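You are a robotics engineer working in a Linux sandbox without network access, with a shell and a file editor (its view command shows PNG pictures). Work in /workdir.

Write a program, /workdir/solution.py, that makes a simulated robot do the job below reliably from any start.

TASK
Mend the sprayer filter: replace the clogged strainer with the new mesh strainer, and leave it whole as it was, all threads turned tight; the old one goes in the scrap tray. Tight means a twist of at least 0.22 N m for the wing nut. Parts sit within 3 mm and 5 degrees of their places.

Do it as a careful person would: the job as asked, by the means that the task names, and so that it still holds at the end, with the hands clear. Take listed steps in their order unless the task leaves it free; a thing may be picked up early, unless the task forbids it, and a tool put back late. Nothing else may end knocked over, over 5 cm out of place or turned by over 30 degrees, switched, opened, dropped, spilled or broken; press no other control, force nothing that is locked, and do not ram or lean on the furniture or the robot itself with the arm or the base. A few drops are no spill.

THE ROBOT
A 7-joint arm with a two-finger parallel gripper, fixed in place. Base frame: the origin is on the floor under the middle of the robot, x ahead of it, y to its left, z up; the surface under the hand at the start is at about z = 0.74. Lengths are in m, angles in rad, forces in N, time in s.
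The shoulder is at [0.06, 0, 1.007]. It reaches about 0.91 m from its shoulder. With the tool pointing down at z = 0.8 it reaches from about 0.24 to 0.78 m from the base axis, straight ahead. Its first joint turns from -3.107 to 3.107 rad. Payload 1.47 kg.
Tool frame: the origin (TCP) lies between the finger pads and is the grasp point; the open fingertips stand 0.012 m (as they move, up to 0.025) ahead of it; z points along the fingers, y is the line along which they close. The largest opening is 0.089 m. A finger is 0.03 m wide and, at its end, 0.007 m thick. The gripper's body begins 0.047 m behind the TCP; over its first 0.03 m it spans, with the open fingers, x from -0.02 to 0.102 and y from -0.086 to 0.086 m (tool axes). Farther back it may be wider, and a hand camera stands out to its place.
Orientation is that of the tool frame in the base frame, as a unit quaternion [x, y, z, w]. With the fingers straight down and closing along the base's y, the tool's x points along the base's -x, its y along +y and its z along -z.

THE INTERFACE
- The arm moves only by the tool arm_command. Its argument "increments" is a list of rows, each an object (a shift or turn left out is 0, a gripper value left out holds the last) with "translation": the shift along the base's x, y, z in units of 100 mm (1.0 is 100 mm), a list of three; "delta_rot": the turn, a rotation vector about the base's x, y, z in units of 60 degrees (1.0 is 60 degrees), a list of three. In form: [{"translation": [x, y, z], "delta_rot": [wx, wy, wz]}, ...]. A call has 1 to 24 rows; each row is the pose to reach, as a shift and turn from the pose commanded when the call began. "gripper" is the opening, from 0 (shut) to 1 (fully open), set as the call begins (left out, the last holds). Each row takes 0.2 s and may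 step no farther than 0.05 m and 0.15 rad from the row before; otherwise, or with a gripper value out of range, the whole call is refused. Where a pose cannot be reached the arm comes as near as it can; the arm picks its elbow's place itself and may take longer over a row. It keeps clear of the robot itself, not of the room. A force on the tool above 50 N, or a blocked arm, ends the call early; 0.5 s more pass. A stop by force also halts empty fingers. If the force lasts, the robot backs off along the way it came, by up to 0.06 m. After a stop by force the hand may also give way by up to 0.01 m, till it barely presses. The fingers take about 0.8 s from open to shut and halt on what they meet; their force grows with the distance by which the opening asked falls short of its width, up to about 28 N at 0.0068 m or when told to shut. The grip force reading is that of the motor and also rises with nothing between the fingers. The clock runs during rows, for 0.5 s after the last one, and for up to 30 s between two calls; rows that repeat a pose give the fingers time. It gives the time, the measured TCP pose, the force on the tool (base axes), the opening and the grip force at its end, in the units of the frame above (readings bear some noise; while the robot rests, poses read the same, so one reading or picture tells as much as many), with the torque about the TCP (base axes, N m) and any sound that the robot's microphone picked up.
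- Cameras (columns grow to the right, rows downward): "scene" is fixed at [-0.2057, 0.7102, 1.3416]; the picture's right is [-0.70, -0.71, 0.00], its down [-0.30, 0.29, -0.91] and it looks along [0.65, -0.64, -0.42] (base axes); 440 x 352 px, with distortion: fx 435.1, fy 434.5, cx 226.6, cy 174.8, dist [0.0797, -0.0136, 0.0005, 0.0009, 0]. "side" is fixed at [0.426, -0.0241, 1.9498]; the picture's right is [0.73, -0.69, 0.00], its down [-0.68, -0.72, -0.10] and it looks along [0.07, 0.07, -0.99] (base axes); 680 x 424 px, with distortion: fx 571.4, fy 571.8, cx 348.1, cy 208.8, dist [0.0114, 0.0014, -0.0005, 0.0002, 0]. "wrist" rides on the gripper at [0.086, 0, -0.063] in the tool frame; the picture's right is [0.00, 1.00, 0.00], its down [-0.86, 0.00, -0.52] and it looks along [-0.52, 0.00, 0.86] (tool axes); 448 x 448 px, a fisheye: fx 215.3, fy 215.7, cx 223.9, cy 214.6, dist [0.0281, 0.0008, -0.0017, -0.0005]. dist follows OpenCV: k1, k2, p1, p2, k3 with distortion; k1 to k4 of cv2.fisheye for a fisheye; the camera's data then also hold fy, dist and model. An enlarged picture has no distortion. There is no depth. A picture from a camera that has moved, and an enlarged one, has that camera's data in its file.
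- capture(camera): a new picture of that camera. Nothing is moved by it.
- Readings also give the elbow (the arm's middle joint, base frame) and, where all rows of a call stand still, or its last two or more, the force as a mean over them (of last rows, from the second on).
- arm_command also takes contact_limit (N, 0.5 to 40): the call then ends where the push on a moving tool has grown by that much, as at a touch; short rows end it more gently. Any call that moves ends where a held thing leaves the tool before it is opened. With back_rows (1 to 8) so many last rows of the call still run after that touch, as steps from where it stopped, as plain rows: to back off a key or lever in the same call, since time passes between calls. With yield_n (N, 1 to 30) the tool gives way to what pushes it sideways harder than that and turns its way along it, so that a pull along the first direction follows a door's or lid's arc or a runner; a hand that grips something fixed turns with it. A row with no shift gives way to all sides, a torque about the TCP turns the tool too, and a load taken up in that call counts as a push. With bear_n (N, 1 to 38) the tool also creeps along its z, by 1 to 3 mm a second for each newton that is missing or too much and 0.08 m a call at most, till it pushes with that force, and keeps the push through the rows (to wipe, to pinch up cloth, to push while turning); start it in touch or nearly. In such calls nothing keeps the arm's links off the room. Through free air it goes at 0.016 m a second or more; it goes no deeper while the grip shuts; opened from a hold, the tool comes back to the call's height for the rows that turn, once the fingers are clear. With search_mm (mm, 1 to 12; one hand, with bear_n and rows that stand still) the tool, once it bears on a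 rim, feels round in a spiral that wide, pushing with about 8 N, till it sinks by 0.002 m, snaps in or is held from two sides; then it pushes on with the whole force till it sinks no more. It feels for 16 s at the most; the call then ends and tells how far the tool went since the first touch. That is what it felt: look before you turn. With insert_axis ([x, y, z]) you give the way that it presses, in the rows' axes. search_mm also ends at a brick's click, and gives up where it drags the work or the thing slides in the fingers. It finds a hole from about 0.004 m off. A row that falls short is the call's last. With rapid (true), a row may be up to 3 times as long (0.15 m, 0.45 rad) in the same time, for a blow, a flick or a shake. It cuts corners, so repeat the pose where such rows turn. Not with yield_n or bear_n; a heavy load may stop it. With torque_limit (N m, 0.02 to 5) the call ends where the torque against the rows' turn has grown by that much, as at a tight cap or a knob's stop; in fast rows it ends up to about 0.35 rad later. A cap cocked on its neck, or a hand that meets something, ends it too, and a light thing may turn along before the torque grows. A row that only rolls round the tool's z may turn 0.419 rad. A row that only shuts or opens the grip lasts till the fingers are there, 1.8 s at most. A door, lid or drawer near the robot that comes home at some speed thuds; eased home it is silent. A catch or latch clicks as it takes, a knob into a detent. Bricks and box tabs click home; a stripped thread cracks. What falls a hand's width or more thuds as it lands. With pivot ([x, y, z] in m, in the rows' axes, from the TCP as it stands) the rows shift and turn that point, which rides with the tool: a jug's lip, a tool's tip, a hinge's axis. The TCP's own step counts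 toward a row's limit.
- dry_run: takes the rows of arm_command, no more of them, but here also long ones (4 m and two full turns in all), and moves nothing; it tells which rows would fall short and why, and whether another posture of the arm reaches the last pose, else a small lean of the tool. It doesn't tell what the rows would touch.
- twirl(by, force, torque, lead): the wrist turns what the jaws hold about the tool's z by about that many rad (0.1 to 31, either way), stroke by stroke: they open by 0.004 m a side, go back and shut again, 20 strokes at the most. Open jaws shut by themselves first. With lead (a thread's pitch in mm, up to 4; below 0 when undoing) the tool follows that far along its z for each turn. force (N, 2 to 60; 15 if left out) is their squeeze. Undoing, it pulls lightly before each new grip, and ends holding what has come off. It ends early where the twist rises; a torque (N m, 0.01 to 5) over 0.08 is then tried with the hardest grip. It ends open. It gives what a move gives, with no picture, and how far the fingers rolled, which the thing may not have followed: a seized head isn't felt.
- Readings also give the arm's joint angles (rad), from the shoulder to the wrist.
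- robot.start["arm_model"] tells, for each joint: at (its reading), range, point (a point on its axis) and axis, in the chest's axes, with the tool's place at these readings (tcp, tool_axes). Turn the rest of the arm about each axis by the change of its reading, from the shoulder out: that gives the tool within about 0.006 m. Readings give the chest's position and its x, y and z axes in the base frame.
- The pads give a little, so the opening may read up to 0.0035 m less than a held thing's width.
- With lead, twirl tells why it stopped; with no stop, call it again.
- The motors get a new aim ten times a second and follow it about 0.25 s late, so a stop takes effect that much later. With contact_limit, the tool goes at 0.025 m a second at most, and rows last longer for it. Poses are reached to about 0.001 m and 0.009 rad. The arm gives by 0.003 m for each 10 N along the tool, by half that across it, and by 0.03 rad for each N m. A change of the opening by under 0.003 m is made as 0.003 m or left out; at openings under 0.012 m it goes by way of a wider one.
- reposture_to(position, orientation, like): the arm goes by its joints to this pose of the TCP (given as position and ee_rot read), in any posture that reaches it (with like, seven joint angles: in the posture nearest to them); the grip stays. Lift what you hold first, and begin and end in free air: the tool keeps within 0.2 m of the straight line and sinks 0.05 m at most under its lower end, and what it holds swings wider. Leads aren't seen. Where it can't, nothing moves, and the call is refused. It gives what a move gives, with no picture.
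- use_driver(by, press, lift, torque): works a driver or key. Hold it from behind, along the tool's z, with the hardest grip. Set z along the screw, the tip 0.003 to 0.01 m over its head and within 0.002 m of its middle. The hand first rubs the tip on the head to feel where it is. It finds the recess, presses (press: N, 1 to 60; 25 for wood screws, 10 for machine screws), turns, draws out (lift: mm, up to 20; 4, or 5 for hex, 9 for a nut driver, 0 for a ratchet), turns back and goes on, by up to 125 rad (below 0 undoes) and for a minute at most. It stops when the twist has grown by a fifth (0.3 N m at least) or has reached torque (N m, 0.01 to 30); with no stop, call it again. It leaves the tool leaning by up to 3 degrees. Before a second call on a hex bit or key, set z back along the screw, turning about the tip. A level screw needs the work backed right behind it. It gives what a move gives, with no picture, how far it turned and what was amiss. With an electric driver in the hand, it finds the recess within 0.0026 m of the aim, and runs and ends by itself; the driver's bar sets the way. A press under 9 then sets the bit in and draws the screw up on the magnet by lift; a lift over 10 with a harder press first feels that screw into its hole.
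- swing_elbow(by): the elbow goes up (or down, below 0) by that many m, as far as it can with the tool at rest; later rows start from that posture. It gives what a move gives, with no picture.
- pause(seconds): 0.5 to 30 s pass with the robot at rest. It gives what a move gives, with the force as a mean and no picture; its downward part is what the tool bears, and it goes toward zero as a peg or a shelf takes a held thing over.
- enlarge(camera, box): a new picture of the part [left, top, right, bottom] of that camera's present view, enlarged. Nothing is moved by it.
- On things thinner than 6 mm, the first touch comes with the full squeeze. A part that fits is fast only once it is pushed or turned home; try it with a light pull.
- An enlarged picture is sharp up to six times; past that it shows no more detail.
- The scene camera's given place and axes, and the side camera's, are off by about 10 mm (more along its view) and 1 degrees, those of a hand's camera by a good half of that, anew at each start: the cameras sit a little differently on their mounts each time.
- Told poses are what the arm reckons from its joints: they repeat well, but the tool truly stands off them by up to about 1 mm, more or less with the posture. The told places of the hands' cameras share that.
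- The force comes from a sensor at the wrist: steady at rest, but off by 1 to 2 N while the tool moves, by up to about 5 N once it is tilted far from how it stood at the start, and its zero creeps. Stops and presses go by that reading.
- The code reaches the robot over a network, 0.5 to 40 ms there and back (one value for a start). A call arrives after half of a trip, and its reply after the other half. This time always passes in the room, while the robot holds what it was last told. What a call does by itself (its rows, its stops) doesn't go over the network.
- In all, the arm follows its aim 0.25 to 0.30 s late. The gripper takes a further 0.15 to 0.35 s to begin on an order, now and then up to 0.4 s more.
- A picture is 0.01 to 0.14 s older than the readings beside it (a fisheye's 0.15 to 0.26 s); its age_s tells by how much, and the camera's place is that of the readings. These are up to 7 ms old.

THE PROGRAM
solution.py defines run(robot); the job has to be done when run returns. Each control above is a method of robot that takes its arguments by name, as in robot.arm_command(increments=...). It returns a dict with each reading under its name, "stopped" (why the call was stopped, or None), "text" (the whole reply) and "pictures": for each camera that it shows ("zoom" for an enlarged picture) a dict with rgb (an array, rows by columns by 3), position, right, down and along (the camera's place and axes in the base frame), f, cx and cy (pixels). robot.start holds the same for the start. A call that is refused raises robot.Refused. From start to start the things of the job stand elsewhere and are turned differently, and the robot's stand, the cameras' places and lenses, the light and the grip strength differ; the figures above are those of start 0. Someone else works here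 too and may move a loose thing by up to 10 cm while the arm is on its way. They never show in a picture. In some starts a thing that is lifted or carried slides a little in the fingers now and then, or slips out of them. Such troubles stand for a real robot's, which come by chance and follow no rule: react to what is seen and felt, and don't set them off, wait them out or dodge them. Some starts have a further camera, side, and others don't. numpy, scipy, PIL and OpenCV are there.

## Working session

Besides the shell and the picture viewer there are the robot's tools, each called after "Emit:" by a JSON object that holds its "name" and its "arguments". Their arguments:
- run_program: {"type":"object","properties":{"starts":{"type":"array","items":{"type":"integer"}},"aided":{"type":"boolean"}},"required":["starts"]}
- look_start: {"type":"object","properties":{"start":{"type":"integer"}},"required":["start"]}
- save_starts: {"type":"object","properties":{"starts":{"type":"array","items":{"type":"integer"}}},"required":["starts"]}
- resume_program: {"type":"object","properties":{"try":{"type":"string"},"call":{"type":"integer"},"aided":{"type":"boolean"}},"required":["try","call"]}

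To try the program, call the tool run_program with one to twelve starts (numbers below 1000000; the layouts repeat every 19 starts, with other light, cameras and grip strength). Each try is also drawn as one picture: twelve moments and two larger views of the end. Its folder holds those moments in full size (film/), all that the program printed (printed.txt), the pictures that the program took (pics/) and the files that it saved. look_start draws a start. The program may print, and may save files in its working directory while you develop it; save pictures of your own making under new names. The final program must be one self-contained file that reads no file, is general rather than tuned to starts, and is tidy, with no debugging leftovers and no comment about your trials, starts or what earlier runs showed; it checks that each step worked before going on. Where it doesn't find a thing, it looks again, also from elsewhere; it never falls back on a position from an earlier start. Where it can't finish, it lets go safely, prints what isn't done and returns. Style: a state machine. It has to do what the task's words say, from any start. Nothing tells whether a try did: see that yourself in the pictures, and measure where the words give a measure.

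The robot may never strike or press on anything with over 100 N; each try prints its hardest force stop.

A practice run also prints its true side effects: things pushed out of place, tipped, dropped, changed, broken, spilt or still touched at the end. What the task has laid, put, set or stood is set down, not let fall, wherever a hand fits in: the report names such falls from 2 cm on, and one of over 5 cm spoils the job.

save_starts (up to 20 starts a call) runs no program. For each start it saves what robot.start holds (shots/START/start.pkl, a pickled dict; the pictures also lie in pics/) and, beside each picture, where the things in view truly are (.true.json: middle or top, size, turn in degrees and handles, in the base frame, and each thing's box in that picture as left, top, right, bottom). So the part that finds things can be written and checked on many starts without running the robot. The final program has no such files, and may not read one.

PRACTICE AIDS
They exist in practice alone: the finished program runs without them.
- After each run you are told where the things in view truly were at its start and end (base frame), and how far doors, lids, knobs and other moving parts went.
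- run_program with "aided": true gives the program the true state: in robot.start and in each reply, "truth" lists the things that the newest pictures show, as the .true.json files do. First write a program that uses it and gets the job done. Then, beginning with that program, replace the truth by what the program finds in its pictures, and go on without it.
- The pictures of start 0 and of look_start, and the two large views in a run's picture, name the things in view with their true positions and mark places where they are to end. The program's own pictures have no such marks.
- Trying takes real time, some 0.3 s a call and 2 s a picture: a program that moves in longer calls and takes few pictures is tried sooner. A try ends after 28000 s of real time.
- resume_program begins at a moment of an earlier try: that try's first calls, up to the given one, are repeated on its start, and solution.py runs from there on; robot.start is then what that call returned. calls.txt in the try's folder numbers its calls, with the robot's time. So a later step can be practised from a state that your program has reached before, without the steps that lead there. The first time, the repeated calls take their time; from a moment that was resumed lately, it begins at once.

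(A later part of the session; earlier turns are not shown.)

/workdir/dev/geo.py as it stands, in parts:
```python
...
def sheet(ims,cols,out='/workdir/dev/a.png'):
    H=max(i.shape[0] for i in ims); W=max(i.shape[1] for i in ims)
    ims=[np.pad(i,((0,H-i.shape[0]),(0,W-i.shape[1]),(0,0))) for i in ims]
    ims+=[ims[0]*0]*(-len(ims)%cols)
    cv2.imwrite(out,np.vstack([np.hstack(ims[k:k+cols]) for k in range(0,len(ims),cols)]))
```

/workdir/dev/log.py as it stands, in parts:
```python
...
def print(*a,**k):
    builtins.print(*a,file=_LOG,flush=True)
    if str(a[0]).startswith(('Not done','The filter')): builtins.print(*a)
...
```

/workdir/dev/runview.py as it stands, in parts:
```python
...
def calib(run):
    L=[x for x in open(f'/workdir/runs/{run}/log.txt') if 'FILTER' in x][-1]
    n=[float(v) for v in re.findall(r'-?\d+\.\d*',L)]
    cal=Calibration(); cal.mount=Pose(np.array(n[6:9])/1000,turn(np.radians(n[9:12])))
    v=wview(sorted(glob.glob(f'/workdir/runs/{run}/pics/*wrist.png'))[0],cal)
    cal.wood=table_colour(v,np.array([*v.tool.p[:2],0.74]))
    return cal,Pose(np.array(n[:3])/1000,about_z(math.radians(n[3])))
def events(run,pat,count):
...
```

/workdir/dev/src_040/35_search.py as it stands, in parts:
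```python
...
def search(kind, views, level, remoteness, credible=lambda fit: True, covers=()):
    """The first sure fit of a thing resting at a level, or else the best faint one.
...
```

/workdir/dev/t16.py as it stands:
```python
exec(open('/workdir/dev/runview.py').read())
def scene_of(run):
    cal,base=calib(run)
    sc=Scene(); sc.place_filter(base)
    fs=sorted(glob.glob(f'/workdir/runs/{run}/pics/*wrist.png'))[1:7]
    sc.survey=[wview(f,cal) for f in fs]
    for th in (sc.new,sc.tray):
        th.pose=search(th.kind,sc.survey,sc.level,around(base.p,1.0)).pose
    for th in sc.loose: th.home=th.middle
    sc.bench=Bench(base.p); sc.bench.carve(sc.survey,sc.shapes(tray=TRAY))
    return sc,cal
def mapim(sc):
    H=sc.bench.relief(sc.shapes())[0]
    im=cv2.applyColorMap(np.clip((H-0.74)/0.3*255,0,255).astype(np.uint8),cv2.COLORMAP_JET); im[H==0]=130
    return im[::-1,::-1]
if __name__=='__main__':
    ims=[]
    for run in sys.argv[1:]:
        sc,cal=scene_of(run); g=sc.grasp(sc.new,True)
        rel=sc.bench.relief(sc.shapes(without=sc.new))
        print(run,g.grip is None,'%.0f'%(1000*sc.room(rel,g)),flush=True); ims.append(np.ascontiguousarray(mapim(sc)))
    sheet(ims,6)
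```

View /workdir/dev/a.png

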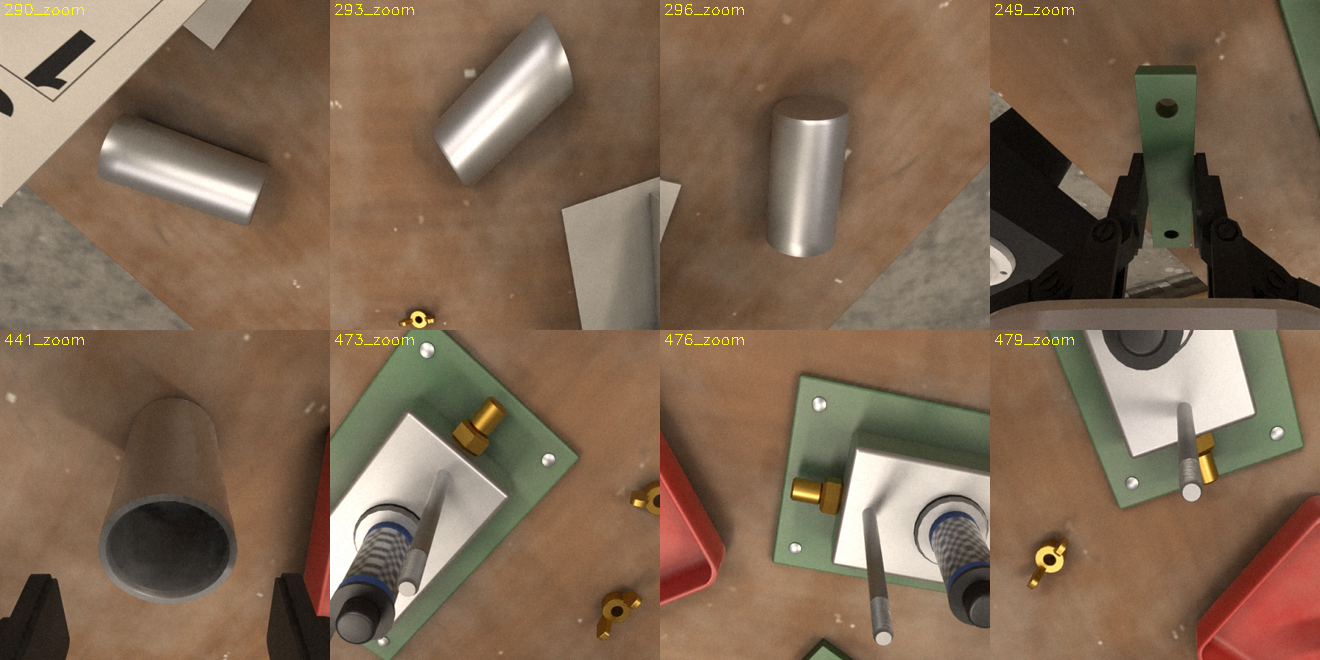

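```bash
cd /workdir; cat src/30_view.py; cat dev/t23.py | head -60; cat dev/t20.py
```

```text
# ---------------------------------------------------------------- pictures and edge fitting


class Calibration:
    """The hand camera's true pose in its told frame, and the table's colour as it sees it."""

    def __init__(self):
        self.mount = Pose()
        self.wood = np.zeros(3)


class View:
    """One picture, its camera's told pose, and the (shape, pose) that may stand in front of things."""

    def __init__(self, picture, told, calibration, covers=()):
        self.rgb = np.asarray(picture["rgb"], np.float32)
        self.size = np.array(self.rgb.shape[1::-1])
        self.told, self.calibration = told, calibration
        self.focal = np.array([picture["f"], picture.get("fy", picture["f"])], float)
        self.centre = np.array([picture["cx"], picture["cy"]], float)
        self.fisheye = picture["dist"] if picture.get("model") == "fisheye" else None
        self.covers = list(covers)
        self.tones = cv2.GaussianBlur(16 * np.sqrt(self.rgb + 4), (0, 0), 0.7)

    @property
    def camera(self):
        return self.told @ self.calibration.mount

    def seen_from(self, frame):
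        """The same picture with its camera and covers told in another frame."""
        view = copy.copy(self)
        view.told = frame.inverse() @ self.told
        view.covers = [(shape, frame.inverse() @ pose) for shape, pose in self.covers]
        return view

    def coarse(self, point, step):
        """The picture shrunk, if need be, till so many metres at a point are three pixels."""
        scale = 3 * np.linalg.norm(point - self.camera.p) / (step * self.focal[0])
        if self.fisheye is not None or scale >= 1:
            return self
        rgb = cv2.resize(self.rgb, None, fx=scale, fy=scale, interpolation=cv2.INTER_AREA)
        picture = dict(zip(("f", "fy", "cx", "cy"), scale * np.array([*self.focal, *self.centre])), rgb=rgb)
        return View(picture, self.told, self.calibration, self.covers)

    def reaches(self, point, error):
        """Shrinking search widths (pixels) for edges that may be off by so many metres at a point."""
        widest = max(5.0, error * self.focal[0] / np.linalg.norm(point - self.camera.p))
        return [round(reach) for reach in np.geomspace(widest, 3, 4)]

    def project(self, points, mount=None):
        local = (self.told @ (mount or self.calibration.mount)).inverse()(points)
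        if self.fisheye is None:
            flat = local[..., :2] / np.maximum(local[..., 2:], 1e-3)
        else:
            aside = np.hypot(local[..., 0], local[..., 1])[..., None] + 1e-9
            angle = np.minimum(np.arctan2(aside, local[..., 2:]), 1.5)
            flat = local[..., :2] / aside * angle * np.polyval([*self.fisheye[::-1], 1], angle ** 2)
        return flat * self.focal + self.centre - 0.5

    def ground(self, pixel, z):
        """Where a pixel's ray comes down to height z; far off if it does not."""
        flat = (np.asarray(pixel) + 0.5 - self.centre) / self.focal
        if self.fisheye is not None:
            bent = angle = np.linalg.norm(flat)
            for _ in range(4):
                angle = bent / np.polyval([*self.fisheye[::-1], 1], angle ** 2)
            flat = unit(flat) * math.tan(min(angle, 1.5))
        ray = self.camera.R @ [*flat, 1.0]
        return self.camera.p + ray * (z - self.camera.p[2]) / min(ray[2], -1e-3)

    def inside(self, pixels, margin=0):
        inside = ((pixels >= margin) & (pixels <= self.size - 1 - margin)).all(axis=-1)
        if self.fisheye is not None:
            inside &= np.linalg.norm((pixels - self.centre) / self.focal, axis=-1) < 1.11
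        return inside

    def cells(self, pixels):
        """Row and column indices of the nearest pixels."""
        whole = np.clip(np.rint(pixels), 0, self.size - 1).astype(int)
        return whole[..., 1], whole[..., 0]

    def silhouette(self, shape, pose, grow=0):
        mask = np.zeros(self.rgb.shape[:2], np.uint8)
        for solid in shape.solids:
            corners = np.clip(self.project(pose(solid.corners)), -3000, 3000)
            cv2.fillConvexPoly(mask, cv2.convexHull(np.rint(corners).astype(np.int32)), 1)
        return cv2.dilate(mask, np.ones((2 * grow + 1, 2 * grow + 1), np.uint8)) > 0

    def unobstructed(self):
        columns, rows = np.meshgrid(*(np.arange(n) for n in self.size))
        mask = self.inside(np.dstack([columns, rows]), 1)
        for shape, pose in self.covers:
            mask &= ~self.silhouette(shape, pose, 3)
        return mask

    def chroma(self):
        """Red against green, blue against green, and brightness, all as logarithms."""
        red, green, blue = np.log(cv2.GaussianBlur(self.rgb, (0, 0), 0.9) + 6).transpose(2, 0, 1)
        return np.dstack([red - green, blue - green, (red + green + blue) / 3])

    def colours(self):
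        """Masks of the colours that matter. They are judged against the table's, which undoes any cast."""
        red, blue, light = (self.chroma - self.calibration.wood).transpose(2, 0, 1)
        warm, purple = (red - blue) / 2, red + blue
        grey = (warm < -0.09) & (np.abs(purple) < 0.12)
        masks = {"wood": (warm > -0.095) & (warm < 0.17) & (purple > -0.04) & (purple < 0.08) & (light > -1.1),
                 "green": (red < -0.15) & (purple < -0.12) & (blue > -0.3),
                 "red": (red > 0.22) & (blue > 0.0),
                 "blue": (blue > 0.28) & (red < -0.1),
                 "brass": (blue < -0.25) & (purple < -0.22) & (red > -0.22),
                 "black": (grey & (light < -0.2)) | ((light < -1.25) & (np.abs(purple) < 0.2)),
                 "steel": grey & (light > -0.45),
                 "beige": (warm < -0.035) & (warm > -0.2) & (purple < -0.02) & (purple > -0.14) & (light > -0.7)}
        return {name: mask & self.unobstructed for name, mask in masks.items()}

    def edge_maps(self):
        """For eight directions of the normal: how surely an edge runs within two pixels."""
        across, down = (cv2.Sobel(self.tones, cv2.CV_32F, *order) / 8 for order in ((1, 0), (0, 1)))
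        slopes = np.array([np.linalg.norm(across * math.cos(a) + down * math.sin(a), axis=2)
                           for a in np.arange(8) * math.pi / 8])
        sure = trust(slopes) * (slopes / (slopes.max(axis=0) + 1e-6)) ** 4
        return np.array([cv2.blur(cv2.dilate(layer, np.ones((3, 3), np.uint8)), (3, 3)) for layer in sure])

    def edge_pixels(self, points, tangents, mount=None):
        """Pixels of edge points, and the edges' normals in the picture."""
        pixels = self.project(points, mount)
        along = unit(self.project(points + 1e-4 * tangents, mount) - pixels)
        return pixels, along[:, ::-1] * [-1, 1]

    def steps(self, pixels, normals, reach, keep=4):
        """Offsets and strengths of the strongest colour steps across each edge, within reach pixels."""
        offsets = np.arange(-reach - 1, reach + 1.25, 0.5)
        profile = 0
        for aside in (-1.5, 0, 1.5):
            spots = (pixels + aside * normals[:, ::-1] * [1, -1])[:, None] + offsets[:, None] * normals[:, None]
            profile = profile + cv2.remap(self.tones, spots.astype(np.float32), None, cv2.INTER_LINEAR,
                                          borderMode=cv2.BORDER_REPLICATE) / 3
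        slope = np.linalg.norm(2 * ndimage.gaussian_filter1d(profile, 1.2, axis=1, order=1), axis=2)
        before, here, after = slope[:, :-2], slope[:, 1:-1], slope[:, 2:]
        peaks = np.where((here > before) & (here >= after), here, 0)
        exact = offsets[1:-1] + 0.25 * (before - after) / np.minimum(before - 2 * here + after, -1e-6)
        best = np.argsort(-peaks, axis=1)[:, :keep]
        strength = np.take_along_axis(peaks, best, axis=1)
        return np.where(strength > 0, np.take_along_axis(exact, best, axis=1), 0), strength


def trust(strength):
    """How surely a colour step of this strength is an edge and not grain."""
    return strength ** 3 / (strength ** 3 + 5.0 ** 3)


def table_colour(view, centre):
    """The median chroma of the warm-coloured table round a point."""
    reach = np.linspace(-0.3, 0.3, 60)
    pixels = view.project(centre + np.array([(x, y, 0) for x in reach for y in reach]))
    cells = view.cells(pixels[view.inside(pixels)])
    samples = view.chroma[cells][view.unobstructed[cells]]
    red, blue = samples[:, 0], samples[:, 1]
    warm = samples[(red - blue > 0.27) & (np.abs(red + blue) < 0.2)]
    return np.median(warm if len(warm) > 0.15 * len(samples) else samples, axis=0)


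class Fit:
    """A fitted pose, the camera's mount, and the share of the shape's outline that the pictures bear out."""

    def __init__(self, pose, mount, support):
        self.pose, self.mount, self.support = pose, mount, support
        self.quality = support


def fit_shape(shape, pose, views, freedom, reaches=(10, 5, 3), mount_freedom=None, covers=(), pivot=np.zeros(3)):
    """Moves the shape till its edges lie on the pictures' edges.

    freedom holds the likely errors of the pose: three shifts and three turns about the pivot (own frame).
    With mount_freedom the camera's mount is fitted too.
    """
    scale = np.array([*freedom, *(np.zeros(6) if mount_freedom is None else mount_freedom)], float)
    free = np.flatnonzero(scale > 0)
    mount0 = views[0].calibration.mount

    def unpack(x):
        step = np.zeros(12)
        step[free] = x * scale[free]
        return (pose @ Pose(pivot)).nudged(step[:6]) @ Pose(-pivot), mount0.nudged(step[6:])

    x, support = np.zeros(len(free)), 0.0
    for reach in reaches:
        here, mount = unpack(x)
        rows, offsets, strengths = [], [], []
        nearby = [unpack(x + 0.01 * row) for row in np.eye(len(x))]
        for view in views:
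            points, tangents = shape.outline(here, (view.told @ mount).p, [*view.covers, *covers])
            pixels, normals = view.edge_pixels(here(points), tangents @ here.R.T, mount)
            seen = view.inside(pixels, 3)
            if seen.sum() < 5:
                continue
            points, pixels, normals = points[seen], pixels[seen], normals[seen]
            columns = [((view.project(there(points), other) - pixels) * normals).sum(axis=1) / 0.01
                       for there, other in nearby]
            offset, strength = view.steps(pixels, normals, reach)
            rows.append(np.column_stack(columns))
            offsets.append(offset)
            strengths.append(strength)
        if not rows:
            return Fit(here, mount, 0.0)
        rows, offsets, strengths = np.vstack(rows), np.vstack(offsets), np.vstack(strengths)
        sure = trust(strengths)
        merit = sure * np.sqrt(strengths / (strengths.max(axis=1, keepdims=True) + 1e-9))
        step = np.zeros(len(x))
        for blur in np.geomspace(reach / 2, max(0.7, reach / 6), 8):
            misses = offsets - (rows @ step)[:, None]
            weights = merit * np.exp(-0.5 * (misses / blur) ** 2)
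            weights /= weights.sum(axis=1, keepdims=True) + 0.25
            weights /= 6 * blur ** 2
            normal = rows.T @ (rows * weights.sum(axis=1)[:, None]) + np.eye(len(x))
            step += np.linalg.solve(normal, rows.T @ (weights * misses).sum(axis=1) - x - step)
        x += step
        misses = offsets - (rows @ step)[:, None]
        support = float((sure * np.exp(-0.5 * (misses / 1.5) ** 2)).max(axis=1).mean())
    return Fit(*unpack(x), support)
exec(open('/workdir/dev/t20.py').read().split("if __name__")[0])
def _wrap(*a): pass
exec(open('/workdir/dev/drop3.py').read())
for n in range(19):
    sc=load('/workdir/dev/maps/%d.pkl'%n); h=sc.stack[3]; hold=sc.grasp(h,True).hold()
    print(n,[(m,None if g is None else (g.p*1000).round().tolist()) for m in('foot','far') for g in [_lay_goal(sc,h.kind,hold,m)]])
import sys,pickle,glob
for f in sorted(glob.glob('/workdir/src/*.py')): exec(open(f).read())
def load(path):
    d=pickle.load(open(path,'rb')); sc=Scene(); sc.base=Pose(*d['base'])
    sc.bench=Bench(sc.base.p); vars(sc.bench).update(d['bench'])
    for t,(p,s,l) in zip(sc.loose,d['things']): t.pose=p and Pose(*p); t.seated=s; t.lost=l
    return sc
def mapim(sc,k=4):
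    H=sc.bench.relief(sc.shapes())[0]
    im=cv2.applyColorMap(np.clip((H-0.74)/0.3*255,0,255).astype(np.uint8),cv2.COLORMAP_JET); im[H==0]=130
    return cv2.resize(im[::-1,::-1],None,fx=k,fy=k,interpolation=cv2.INTER_NEAREST)
if __name__=='__main__':
    sc=load('/workdir/runs/042_start2001/map.pkl')
    for p in sc.stack[:3]: p.pose=None; p.seated=False
    h=sc.stack[3]; h.seated=False
    for yaw in (53,233):
        h.pose=h.kind.resting(about_z(math.radians(yaw))@about_x(math.pi/2),sc.level).shifted([0.6,0.47,0])
        rel=sc.bench.relief(sc.shapes(without=h))
        print('yaw',yaw,'r',radius_of(h.middle),'grasp',sc.grasp(h,True))
        for g in h.rough_grasps():
            if g.in_reach or sc.room(rel,g)>-0.03: print(' head %.0f lean %.2f off %.0f reach %s %s room %.0f'%(math.degrees(g.tool.yaw),lean_of(g.tool),g.off_middle*1000,in_reach(g.tool),g.in_reach,1000*sc.room(rel,g)))
    cv2.imwrite('/workdir/dev/a.png',mapim(sc,3))
```

```bash
cd /workdir; cat dev/runview.py; echo ------; cat dev/log.py; echo -----; sed -n 95,211p src/10_geometry.py; grep -n "def view" -A22 src/40_arm.py
```

```text
exec(open('/workdir/dev/geo.py').read())
import re
sys.path.insert(0,'/workdir/dev')
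from pic import pics
def calib(run):
    L=[x for x in open(f'/workdir/runs/{run}/log.txt') if 'FILTER' in x][-1]
    n=[float(v) for v in re.findall(r'-?\d+\.\d*',L)]
    cal=Calibration(); cal.mount=Pose(np.array(n[6:9])/1000,turn(np.radians(n[9:12])))
    v=wview(sorted(glob.glob(f'/workdir/runs/{run}/pics/*wrist.png'))[0],cal)
    cal.wood=table_colour(v,np.array([*v.tool.p[:2],0.74]))
    return cal,Pose(np.array(n[:3])/1000,about_z(math.radians(n[3])))
def events(run,pat,count):
    P=pics(run)
    for i,(x,f) in enumerate(P):
        if re.search(pat,x):
            fs=[]
            for y,f in P[:i+1][::-1]:
                if f not in fs: fs.append(f)
                if len(fs)==count: break
            w=[float(m.group(1)) for y,_ in P[:i] for m in [re.search(r' w(\d+\.\d)',y)] if m][-1]
            yield x,fs[::-1],round(w/1000,3)
def posed(x,kind):
    n=[float(v) for v in re.findall(r'-?\d+\.\d*',x)]
    p=np.array(n[:3])/1000
    if 'mid' in x:
        z=unit(np.array(n[5:8])/1000-p)
        R=righting(z,0).T
        return Pose(p,R)
    return Pose(p,about_z(math.radians(n[3]))@about_x(math.radians(n[4])))
------
import time
np.set_printoptions(precision=1,suppress=True,linewidth=200)
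def _P(P):
    return "(%.1f %.1f %.1f y%.1f t%.1f)"%(*(P.p*1000),math.degrees(P.yaw),math.degrees(P.tilt if P.tilt<2.6 else math.pi-P.tilt))
def _swivel(o):
    P=Pose(o['position'],Rotation.from_quat(o['ee_rot']).as_matrix())
    w=unit(P.p-0.247*P.R[:,2]-SHOULDER); e=np.array(o['elbow'])-SHOULDER
    side=unit(np.cross(UP,w)); return math.atan2(e@side,e@np.cross(w,side))
class _Spy:
    def __init__(s,r): s.r=r; s.start=r.start; s.Refused=r.Refused; s.n=0; s.truth=None
    def __getattr__(s,name):
        def f(**kw):
            o=getattr(s.r,name)(**kw); s.n+=1
            if o.get('truth'): s.truth=o['truth']
            if name in('capture','enlarge'): print('   #%d %s'%(s.n,name)); return o
            if 'position' in o:
                P=Pose(o['position'],Rotation.from_quat(o['ee_rot']).as_matrix())
                ex={k:(round(v,3) if isinstance(v,float) else v) for k,v in kw.items() if k not in('increments','position','orientation','like')}
                odd=[k for k in o if k.startswith('out of') or 'sound' in k or 'hear' in k]
                print('   #%d t%.0f %s%s %s'%(s.n,o['t'],name[:5],len(kw.get('increments',[])) or '',_P(P)),'F',np.array(o.get('mean force',o['force'])),'Tz',o['torque'][2],'q',np.array(o['joint angles']),'E%.0f'%math.degrees(_swivel(o)),'w%.1f'%(o['grip_width']*1000),ex or '',(o['stopped'] or '')[:150],[(k,o[k]) for k in odd] or '')
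            return o
        return f
_fit=fit_shape
def fit_shape(shape,pose,views,freedom,*a,**k):
    f=_fit(shape,pose,views,freedom,*a,**k)
    if shape is CLOSED_FILTER and len(views)>1: print('  FILTER',_P(f.pose),'sup %.2f'%f.support,'mount',f.mount.p*1000,np.degrees(Rotation.from_matrix(f.mount.R).as_rotvec()))
    return f
_SPY=[None]
def _truth(name):
    key={'wing nut':'nut','clamp bar':'bar','stopper':'stopper','housing':'housing','scrap tray':'tray'}.get(name,name)
    return [(np.array(t.get('centre',t.get('top')))*1000,t.get('yaw'),t.get('tilt')) for t in (_SPY[0].truth or []) if key in t['name']]
def _F(k,f): return f and '%s mid %s q %.2f sup %.2f'%(_P(f.pose),f.pose(k.middle)*1000,f.quality,f.support)
_examine=examine
def examine(kind,*a,**k):
    t=time.time(); f=_examine(kind,*a,**k); print('  EXAMINE',kind.name,_F(kind,f),'TRUE',_truth(kind.name),'%.0fs'%(time.time()-t)); return f
_in_hand=in_hand
def in_hand(kind,hold,view):
    f=_in_hand(kind,hold,view)
    print('  HOLD',kind.name,'d',(f.pose(hold.inverse()(PADS))-PADS)*1000,'rot',np.degrees(Rotation.from_matrix(f.pose.R@hold.R.T).as_rotvec()),'q %.2f'%f.quality); return f
def _wrap(cls,name,show):
    old=getattr(cls,name)
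    def new(self,*a,**k): return show(self,lambda:old(self,*a,**k),*a,**k)
    setattr(cls,name,new)
def _state(n):
    def show(self,go):
        if n!='CHOOSE': print('STATE',n,self.part.kind.name if self.part else '','#%d'%self.arm.robot.n)
        return go()
    return show
for _s in State:
    if _s is not State.DONE: _wrap(Job,_s.name.lower(),_state(_s.name))
_refine=refine; _last=[]
def refine(*a,**k):
    _last.append(_refine(*a,**k)); return _last[-1]
def _sight(self,go,part):
    b=part.pose; _last.clear()
    try: go()
    finally: print('  SIGHT',part.kind.name,'seated' if part.seated else 'loose',_P(part.pose),'d(tool)',(_last[0].pose.p-b.p)@self.arm.pose.R*1000,'q %.2f %.2f'%(_last[0].quality,_last[1].quality),'LOST'*bool(part.lost))
_wrap(Job,'sight',_sight)
def _locate(self,go,thing,*a):
    t=time.time(); f=go(); print('  LOCATE',thing.kind.name,'lost'*bool(thing.lost),_F(thing.kind,f),'TRUE',_truth(thing.kind.name),'%.0fs'%(time.time()-t)); return f
_wrap(Scene,'locate',_locate)
_rf=_refine
def _mirage(self,go,thing,fit):
    r=go()
    if r or fit.quality>0.5: print('  mirage' ,r,thing.kind.name,fit.pose(thing.kind.middle)*1000,'%.2f %.2f'%(fit.quality,_last[-1].quality if _last else -1))
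    return r
_wrap(Scene,'mirage',_mirage)
def _after(self,go,state,trouble):
    print('  TROUBLE',state.name,type(trouble).__name__,trouble,self.part and self.part.kind.name,'#%d'%self.arm.robot.n); return go()
_wrap(Job,'after',_after)
def _dump(sc,name):
    import pickle
    b={k:v for k,v in vars(sc.bench).items() if k!='filled'}
    pickle.dump({'bench':b,'base':(sc.base.p,sc.base.R),'things':[(t.pose and (t.pose.p,t.pose.R),t.seated,t.lost) for t in sc.loose]},open(name,'wb'))
def _grasp(self,go,part,*a,**k):
    t=go()
    if t is None: print('  NO GRASP',part.kind.name); _dump(self,'nograsp.pkl')
    elif not t.square: print('  GRASP',part.kind.name,'ROUGH'*(t.grip is None),_P(t.tool),'span %.0f off %.0f room %.0f'%(t.span*1000,t.off_middle*1000,1000*self.room(self.bench.relief(self.shapes(without=part)),t)))
    return t
_wrap(Scene,'grasp',_grasp)
def _hold(self,go):
    r=go()
    if r: print('  SHIFTED',self.part.kind.name,'#%d'%self.arm.robot.n)
    return r
_wrap(Job,'check_hold',_hold)
def _touch(self,go,point,*a,**k):
    r=go(); print('  TOUCH %.1f'%(r*1000)); return r
_wrap(Job,'touch',_touch)
def _map(self,go):
    r=go(); _dump(self.scene,'map.pkl'); b=self.scene.bench; H=b.relief(self.scene.shapes())[0]
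    im=cv2.applyColorMap(np.clip((H-0.74)/0.3*255,0,255).astype(np.uint8),cv2.COLORMAP_JET); im[H==0]=130
    cv2.imwrite('map.png',cv2.resize(im[::-1,::-1],None,fx=2,fy=2,interpolation=cv2.INTER_NEAREST)); return r
_wrap(Job,'map',_map)
import builtins,traceback
_LOG=open('log.txt','w')
def print(*a,**k):
    builtins.print(*a,file=_LOG,flush=True)
    if str(a[0]).startswith(('Not done','The filter')): builtins.print(*a)
def run(robot):
    _SPY[0]=_Spy(robot); Job(_SPY[0]).run()
-----
                    ends = self.corners[np.delete(simplex, k)]
                    self.edges.append((ends[0], ends[1], one, two, one @ two < 0.6))

    def scatter(self, density):
        """Points strewn over the faces, so many to the square metre, and their normals."""
        first, second, third = self.triangles.transpose(1, 0, 2)
        areas = np.linalg.norm(np.cross(second - first, third - first), axis=1) / 2
        chance = np.random.default_rng(0)
        faces = chance.choice(len(areas), math.ceil(areas.sum() * density), p=areas / areas.sum())
        shares = chance.dirichlet([1, 1, 1], len(faces))
        return (self.triangles[faces] * shares[..., None]).sum(axis=1), self.normals[faces]

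    def hides(self, points, eye):
        """Which points have this solid between them and the eye."""
        height = points @ self.planes[:, :3].T + self.planes[:, 3] + 0.25 * MM
        rate = (eye - points) @ self.planes[:, :3].T
        with np.errstate(divide="ignore", invalid="ignore"):
            crossing = -height / rate
        enter = np.where(rate < 0, crossing, 0).max(axis=1)
        leave = np.where(rate >= 0, crossing, 1).min(axis=1)
        return enter < leave

    def distance(self, points):
        """A lower bound of the points' distance from the solid; below zero inside it."""
        return (points @ self.planes[:, :3].T + self.planes[:, 3]).max(axis=1)


def circle(radius, z, x=0.0, y=0.0, count=32):
    angles = np.arange(count) * 2 * math.pi / count
    return MM * np.column_stack([x + radius * np.cos(angles), y + radius * np.sin(angles), np.full(count, z)])


def lathe(profile, colour=None, x=0.0, y=0.0):
    """A turned solid from (radius, z) pairs in mm."""
    return Solid(np.vstack([circle(radius, z, x, y) for radius, z in profile]), colour)


def block(xs, ys, zs, colour=None):
    """A box from its limits in mm."""
    return Solid([(x * MM, y * MM, z * MM) for x in xs for y in ys for z in zs], colour)


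class Shape:
    """Solids with rims (radius, z, x, y, facing) drawn on them, and points along all their edges."""

    def __init__(self, solids, rims=(), spacing=1.5):
        self.solids, self.rims = list(solids), list(rims)
        self.corners = np.vstack([solid.corners for solid in self.solids])
        edges = [edge for solid in self.solids for edge in solid.edges]
        for radius, z, x, y, facing in rims:
            ring = circle(radius, z, x, y)
            edges += [(a, b, facing * UP, facing * UP, True) for a, b in zip(ring, np.roll(ring, 1, axis=0))]
        samples = []
        for a, b, one, two, sharp in edges:
            count = max(1, round(np.linalg.norm(b - a) / (spacing * MM)))
            along = unit(b - a)
            samples += [(*(a + (b - a) * (k + 0.5) / count), *along, *one, *two, sharp) for k in range(count)]
        table = np.array(samples, float)
        self.points, self.tangents = table[:, 0:3], table[:, 3:6]
        self.sides = table[:, 6:9], table[:, 9:12]
        self.sharp = table[:, 12] > 0

    def hides(self, points, eye):
        hidden = np.zeros(len(points), bool)
        for solid in self.solids:
            hidden |= solid.hides(points, eye)
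        return hidden

    def distance(self, points):
        return np.min([solid.distance(points) for solid in self.solids], axis=0)

    def sinks_into(self, pose, other, place):
        """How deep its edges at a pose reach into another shape at a place."""
        return -other.distance((place.inverse() @ pose)(self.points)).min()

    def hidden(self, points, pose, eye, covers):
        """Which of its own points are behind the shape itself or one of the covers (shape, pose)."""
        hidden = self.hides(points, pose.inverse()(eye))
        for shape, place in covers:
            back = place.inverse()
            hidden |= shape.hides(back(pose(points)), back(eye))
        return hidden

    def outline(self, pose, eye, covers=()):
        """The edge points (own frame) and tangents that show from the eye."""
        one, two = (((pose.inverse()(eye) - self.points) * side).sum(axis=1) > 0 for side in self.sides)
        chosen = np.flatnonzero((one ^ two) | (self.sharp & one))
        chosen = chosen[~self.hidden(self.points[chosen], pose, eye, covers)]
        return self.points[chosen], self.tangents[chosen]

    def front(self):
        """Points strewn over the faces that look along its z axis."""
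        strewn = [solid.scatter(20000) for solid in self.solids]
        return np.vstack([points[normals[:, 2] > 0.3] for points, normals in strewn])

    def paint(self):
        """Points on the coloured faces but not in their holes, with their normals and colours."""
        solids = [solid for solid in self.solids if solid.colour]
        density = 900 / np.ptp(self.corners, axis=0).max() ** 2 / len(solids) ** 0.5
        strewn = [solid.scatter(density) for solid in solids]
        points, normals = (np.vstack(column) for column in zip(*strewn))
        colours = np.concatenate([[solid.colour] * len(spots) for solid, (spots, _) in zip(solids, strewn)])
        keep = np.ones(len(points), bool)
        for radius, z, x, y, _ in self.rims:
            offset = points / MM - [x, y, z]
            keep &= (np.hypot(offset[:, 0], offset[:, 1]) > radius) | (np.abs(offset[:, 2]) > 0.5)
        return points[keep], normals[keep], colours[keep]

    def skin(self, pose, eye, covers=()):
        """The painted points (own frame) that face the eye, and their colours."""
        points, normals, colours = self.paint
        chosen = np.flatnonzero((unit(pose.inverse()(eye) - points) * normals).sum(axis=1) > 0.4)
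        chosen = chosen[::len(chosen) // 150 + 1]
        chosen = chosen[~self.hidden(points[chosen], pose, eye, covers)]
        return points[chosen], colours[chosen]
175:    def view(self, picture):
176-        fingers = finger_shape(round(self.width, 3)), self.pose
177-        return View(picture, self.pose @ self.eye, self.calibration, [fingers])
178-
179-    def photo(self):
180-        self.rest()
181-        return self.view(self.robot.capture(camera="wrist")["pictures"]["wrist"])
182-
183-    def close_up(self, points, margin=1.25):
184-        """An enlarged picture of the given points."""
185-        self.rest()
186-        wide = self.view(self.lens)
187-        pixels = wide.project(points)
188-        low, high = pixels.min(axis=0), pixels.max(axis=0)
189-        half = np.clip((high - low).max() / 2 * margin, 38, 125)
190-        centre = np.clip((low + high) / 2, half + 20, wide.size - half - 20)
191-        box = [int(v) for v in (*(centre - half), *(centre + half))]
192-        return self.view(self.robot.enlarge(camera="wrist", box=box)["pictures"]["zoom"])
```

```bash
cd /workdir; cat dev/geo.py dev/pic.py; grep -l "EXAMINE housing" runs/*/log.txt | wc -l; grep -h "EXAMINE housing" runs/*/log.txt | wc -l; grep -l "EXAMINE housing" runs/*/log.txt | tr '\n' ' ' | sed 's/runs\///g; s/\/log.txt//g'; ls dev/t1[5-9].py; cat dev/t18.py | head -40
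```

```text
import json,glob,sys,pickle,time,os
for f in sorted(glob.glob('/workdir/src/*.py')): exec(compile(open(f).read(),f,'exec'))
np.set_printoptions(precision=4,suppress=True,linewidth=170)
def load(f):
    j=json.load(open(f[:-4]+'.json')); j['rgb']=cv2.imread(f)[:,:,::-1].copy(); return j
EYE=Pose([0.086,0,-0.063],np.array([[0,1,0],[-0.8572,0,-0.515],[-0.515,0,0.8572]]).T)
def wview(f,cal,w=0.089):
    j=load(f); v=View(j,Pose(j['position'],np.column_stack([j[k] for k in ('right','down','along')])),cal); v.tool=v.told@EYE.inverse(); v.covers=[(finger_shape(w),v.tool)]; return v
def truth(s):
    s%=19
    th={}
    for c in ('side','scene','wrist'):
        for f in glob.glob(f'/workdir/shots/{s}/pics/000_{c}.true.json'):
            for t in json.load(open(f))['things']: th.setdefault(t['name'],{}).update(t)
    P=lambda t:Pose([*t.get('centre',t.get('top'))[:2],0.74],about_z(math.radians(t['yaw'])))
    out={k:P(t) for k,t in th.items()}
    t=th['mesh strainer']
    if t['centre'][2]<0.76:
        R=about_z(math.radians(t['yaw']))@about_y(math.pi/2); out['mesh strainer']=Pose(np.array(t['centre'])-R[:,2]*0.038,R)
    return out
def draw(view,items,scale=2,covers=()):
    im=cv2.resize(view.rgb[:,:,::-1].astype(np.uint8),None,fx=scale,fy=scale,interpolation=cv2.INTER_CUBIC)
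    for shape,pose in items:
        pts,_=shape.outline(pose,view.camera.p,[*view.covers,*covers])
        for u,v in view.project(pose(pts)):
            if abs(u)<2000 and abs(v)<2000: cv2.circle(im,(int((u+0.5)*scale*16-8),int((v+0.5)*scale*16-8)),12,(255,0,255),-1,cv2.LINE_AA,4)
    return im
def sheet(ims,cols,out='/workdir/dev/a.png'):
    H=max(i.shape[0] for i in ims); W=max(i.shape[1] for i in ims)
    ims=[np.pad(i,((0,H-i.shape[0]),(0,W-i.shape[1]),(0,0))) for i in ims]
    ims+=[ims[0]*0]*(-len(ims)%cols)
    cv2.imwrite(out,np.vstack([np.hstack(ims[k:k+cols]) for k in range(0,len(ims),cols)]))
import sys,glob,re
def pics(run):
    """log line index -> picture file, for capture/enlarge calls"""
    d=f'/workdir/runs/{run}/'; L=open(d+'log.txt').read().split('\n')
    Z=sorted(glob.glob(d+'pics/*zoom.png'),key=lambda f:int(f.split('/')[-1].split('_')[0])); W=sorted(glob.glob(d+'pics/*wrist.png'),key=lambda f:int(f.split('/')[-1].split('_')[0]))[1:]
    out=[]; z=w=0; last=None
    for x in L:
        if re.match(r'   #\d+ enlarge',x): last=Z[z]; z+=1
        if re.match(r'   #\d+ capture',x): last=W[w]; w+=1
        out.append((x,last))
    return out
if __name__=='__main__':
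    for run in sys.argv[2:]:
        print(*[f for x,f in pics(run) if re.search(sys.argv[1],x)])
26
77
024_start11 025_start13 025_start14 026_start101 027_start12 027_start17 027_start18 027_start8 028_start1 028_start10 028_start17 028_start2 030_start121 030_start124 035_start130 037_start3 038_start147 040_start166 043_start0 043_start12 043_start13 043_start15 043_start16 043_start2 043_start6 043_start7 dev/t15.py
dev/t16.py
dev/t17.py
dev/t18.py
dev/t19.py
import sys
exec(open('/workdir/dev/t16.py').read().split("if __name__")[0])
np.set_printoptions(precision=0,suppress=True,linewidth=220)
sc,cal=scene_of('035_start128')
for p in sc.stack[:3]: p.pose=None; p.seated=False
h=sc.stack[3]; g=sc.grasp(h,True); hold=g.hold(); h.pose=None; h.seated=False
start=g.tool.shifted(0.157*UP)
goal=sc.parking(h,Hand(start,hold,0.051)).shifted(0.045*UP)
pts=np.vstack([hand_points(0),hand_points(0.025),hand_points(0.051),hold(h.kind.shape.points[::6])])
for a,b,low in ((start,goal,True),(goal,start,True),(start,goal,False),(start,start,True)):
    w=sc.route(a,b,pts,low); print(len(w),' '.join('(%d %d %d %d)'%(*(t.p*1000),math.degrees(t.yaw)) for t in [a]+w))
```

```bash
cd /workdir; cat > dev/t24.py <<'EOF'
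exec(open('/workdir/dev/runview.py').read())
def cases():
    for log in sorted(glob.glob('/workdir/runs/*/log.txt')):
        run=log.split('/')[-2]
        if 'EXAMINE housing' not in open(log).read(): continue
        try:
            cal,base=calib(run)
            for x,fs,w in events(run,'EXAMINE housing',3):
                q=float(re.search(r' q (\d\.\d+)',x).group(1))
                if q>0.5: yield run,x,fs,w,cal
        except Exception as e: print(run,'skip',e)
if __name__=='__main__':
    ims=[]
    for n,(run,x,fs,w,cal) in enumerate(cases()):
        print(n,run,re.sub(r'\s+',' ',x.replace('array',''))[17:150])
        for f in fs:
            im=cv2.resize(cv2.imread(f),(165,165),interpolation=cv2.INTER_AREA); cv2.putText(im,str(n),(2,14),0,0.5,(0,255,255),1); ims.append(im)
    sheet(ims,12)
EOF
python3 dev/t24.py
```

```text
0 024_start11 (469.4 169.7 784.2 y-0.0 t0.2) mid [469.6 169.8 838.2] q 0.62 sup 0.62 TRUE [(([470., 171., 840.]), -87.0, 0)] 1s
1 025_start13 (359.2 521.6 791.2 y-45.0 t3.0) mid [362. 521.2 845.1] q 0.67 sup 0.67 TRUE [(([363., 521., 847.]), -42.0, 3)] 1s
2 025_start13 (352.6 522.2 783.5 y-45.0 t0.2) mid [352.7 522.4 837.5] q 0.64 sup 0.64 TRUE [(([353., 523., 840.]), -57.0, 0)] 1s
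3 025_start14 (518.5 69.1 784.0 y-0.0 t0.1) mid [518.6 69.2 838. ] q 0.64 sup 0.64 TRUE [(([519., 70., 840.]), -90.0, 0)] 1s
4 026_start101 (595.0 448.8 766.4 y-154.5 t90.2) mid [571.8 497.5 766.2] q 0.66 sup 0.66 TRUE [] 1s
5 026_start101 (293.8 356.0 765.5 y-149.8 t89.9) mid [266.6 402.7 765.6] q 0.54 sup 0.54 TRUE [] 0s
6 027_start12 (875.2 199.4 758.5 y-134.6 t92.3) mid [837.4 237.9 756.3] q 0.58 sup 0.58 TRUE [(([600., 624., 26.]), -31.0, 90)] 1s
7 027_start17 (470.7 18.8 784.1 y0.0 t0.0) mid [470.7 18.8 838.1] q 0.62 sup 0.62 TRUE [(([471., 19., 840.]), -91.0, 0)] 1s
8 027_start8 (520.1 70.0 783.2 y-0.0 t0.1) mid [520. 69.9 837.2] q 0.58 sup 0.58 TRUE [(([520., 70., 840.]), -83.0, 0)] 1s
9 028_start10 (457.9 488.0 783.4 y-0.0 t0.8) mid [458.5 488.4 837.4] q 0.72 sup 0.72 TRUE [(([459., 488., 840.]), -45.0, 0)] 1s
10 028_start17 (470.2 19.9 782.8 y-90.0 t0.2) mid [470. 20. 836.8] q 0.74 sup 0.74 TRUE [(([470., 20., 840.]), -92.0, 0)] 1s
11 028_start2 (519.9 19.4 783.4 y-90.0 t0.0) mid [519.8 19.3 837.4] q 0.75 sup 0.75 TRUE [(([520., 20., 840.]), -103.0, 0)] 1s
12 030_start121 (408.9 62.1 765.8 y-48.6 t89.9) mid [368.5 26.4 765.9] q 0.51 sup 0.51 TRUE [] 1s
13 030_start121 (390.9 68.9 766.2 y-29.6 t90.7) mid [364.3 22. 765.6] q 0.53 sup 0.53 TRUE [] 1s
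14 030_start124 (605.9 172.0 766.9 y26.4 t90.0) mid [630. 123.7 766.9] q 0.55 sup 0.55 TRUE [] 1s
15 035_start130 (449.0 455.1 736.2 y-0.0 t1.1) mid [449.6 455.9 790.2] q 0.51 sup 0.51 TRUE [] 1s
16 040_start166 (614.3 120.8 765.7 y99.3 t89.5) mid [667.6 129.6 766.2] q 0.58 sup 0.59 TRUE [] 1s
17 043_start16 (579.0 446.2 766.7 y27.6 t90.4) mid [604. 398.4 766.4] q 0.67 sup 0.67 TRUE [(([605., 398., 766.]), 28.0, 90)] 1s
18 043_start2 (806.5 4.3 765.3 y32.1 t87.7) mid [835.5 -41.2 767.5] q 0.55 sup 0.55 TRUE [(([834., -39., 766.]), 33.0, 90)] 2s
19 043_start2 (634.3 276.9 745.4 y0.0 t0.4) mid [634.1 277.2 799.4] q 0.57 sup 0.70 TRUE [(([634., 278., 794.]), 95.0, 180)] 1s
20 043_start2 (633.5 278.1 743.8 y0.0 t0.3) mid [633.7 277.9 797.8] q 0.57 sup 0.69 TRUE [(([634., 278., 794.]), 152.0, 180)] 1s
21 043_start2 (635.6 276.9 745.3 y0.0 t0.4) mid [635.3 277.1 799.3] q 0.61 sup 0.70 TRUE [(([635., 278., 794.]), 152.0, 180)] 1s
22 043_start2 (599.4 331.7 745.6 y-0.0 t0.2) mid [599.3 331.6 799.6] q 0.60 sup 0.69 TRUE [(([599., 332., 794.]), 32.0, 180)] 1s
23 043_start2 (598.2 332.2 745.2 y-0.0 t0.3) mid [598. 332. 799.2] q 0.59 sup 0.69 TRUE [(([597., 332., 794.]), 32.0, 180)] 1s
24 043_start2 (598.2 331.4 745.7 y-0.0 t0.2) mid [598. 331.3 799.7] q 0.62 sup 0.69 TRUE [(([598., 331., 794.]), 32.0, 180)] 1s
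```

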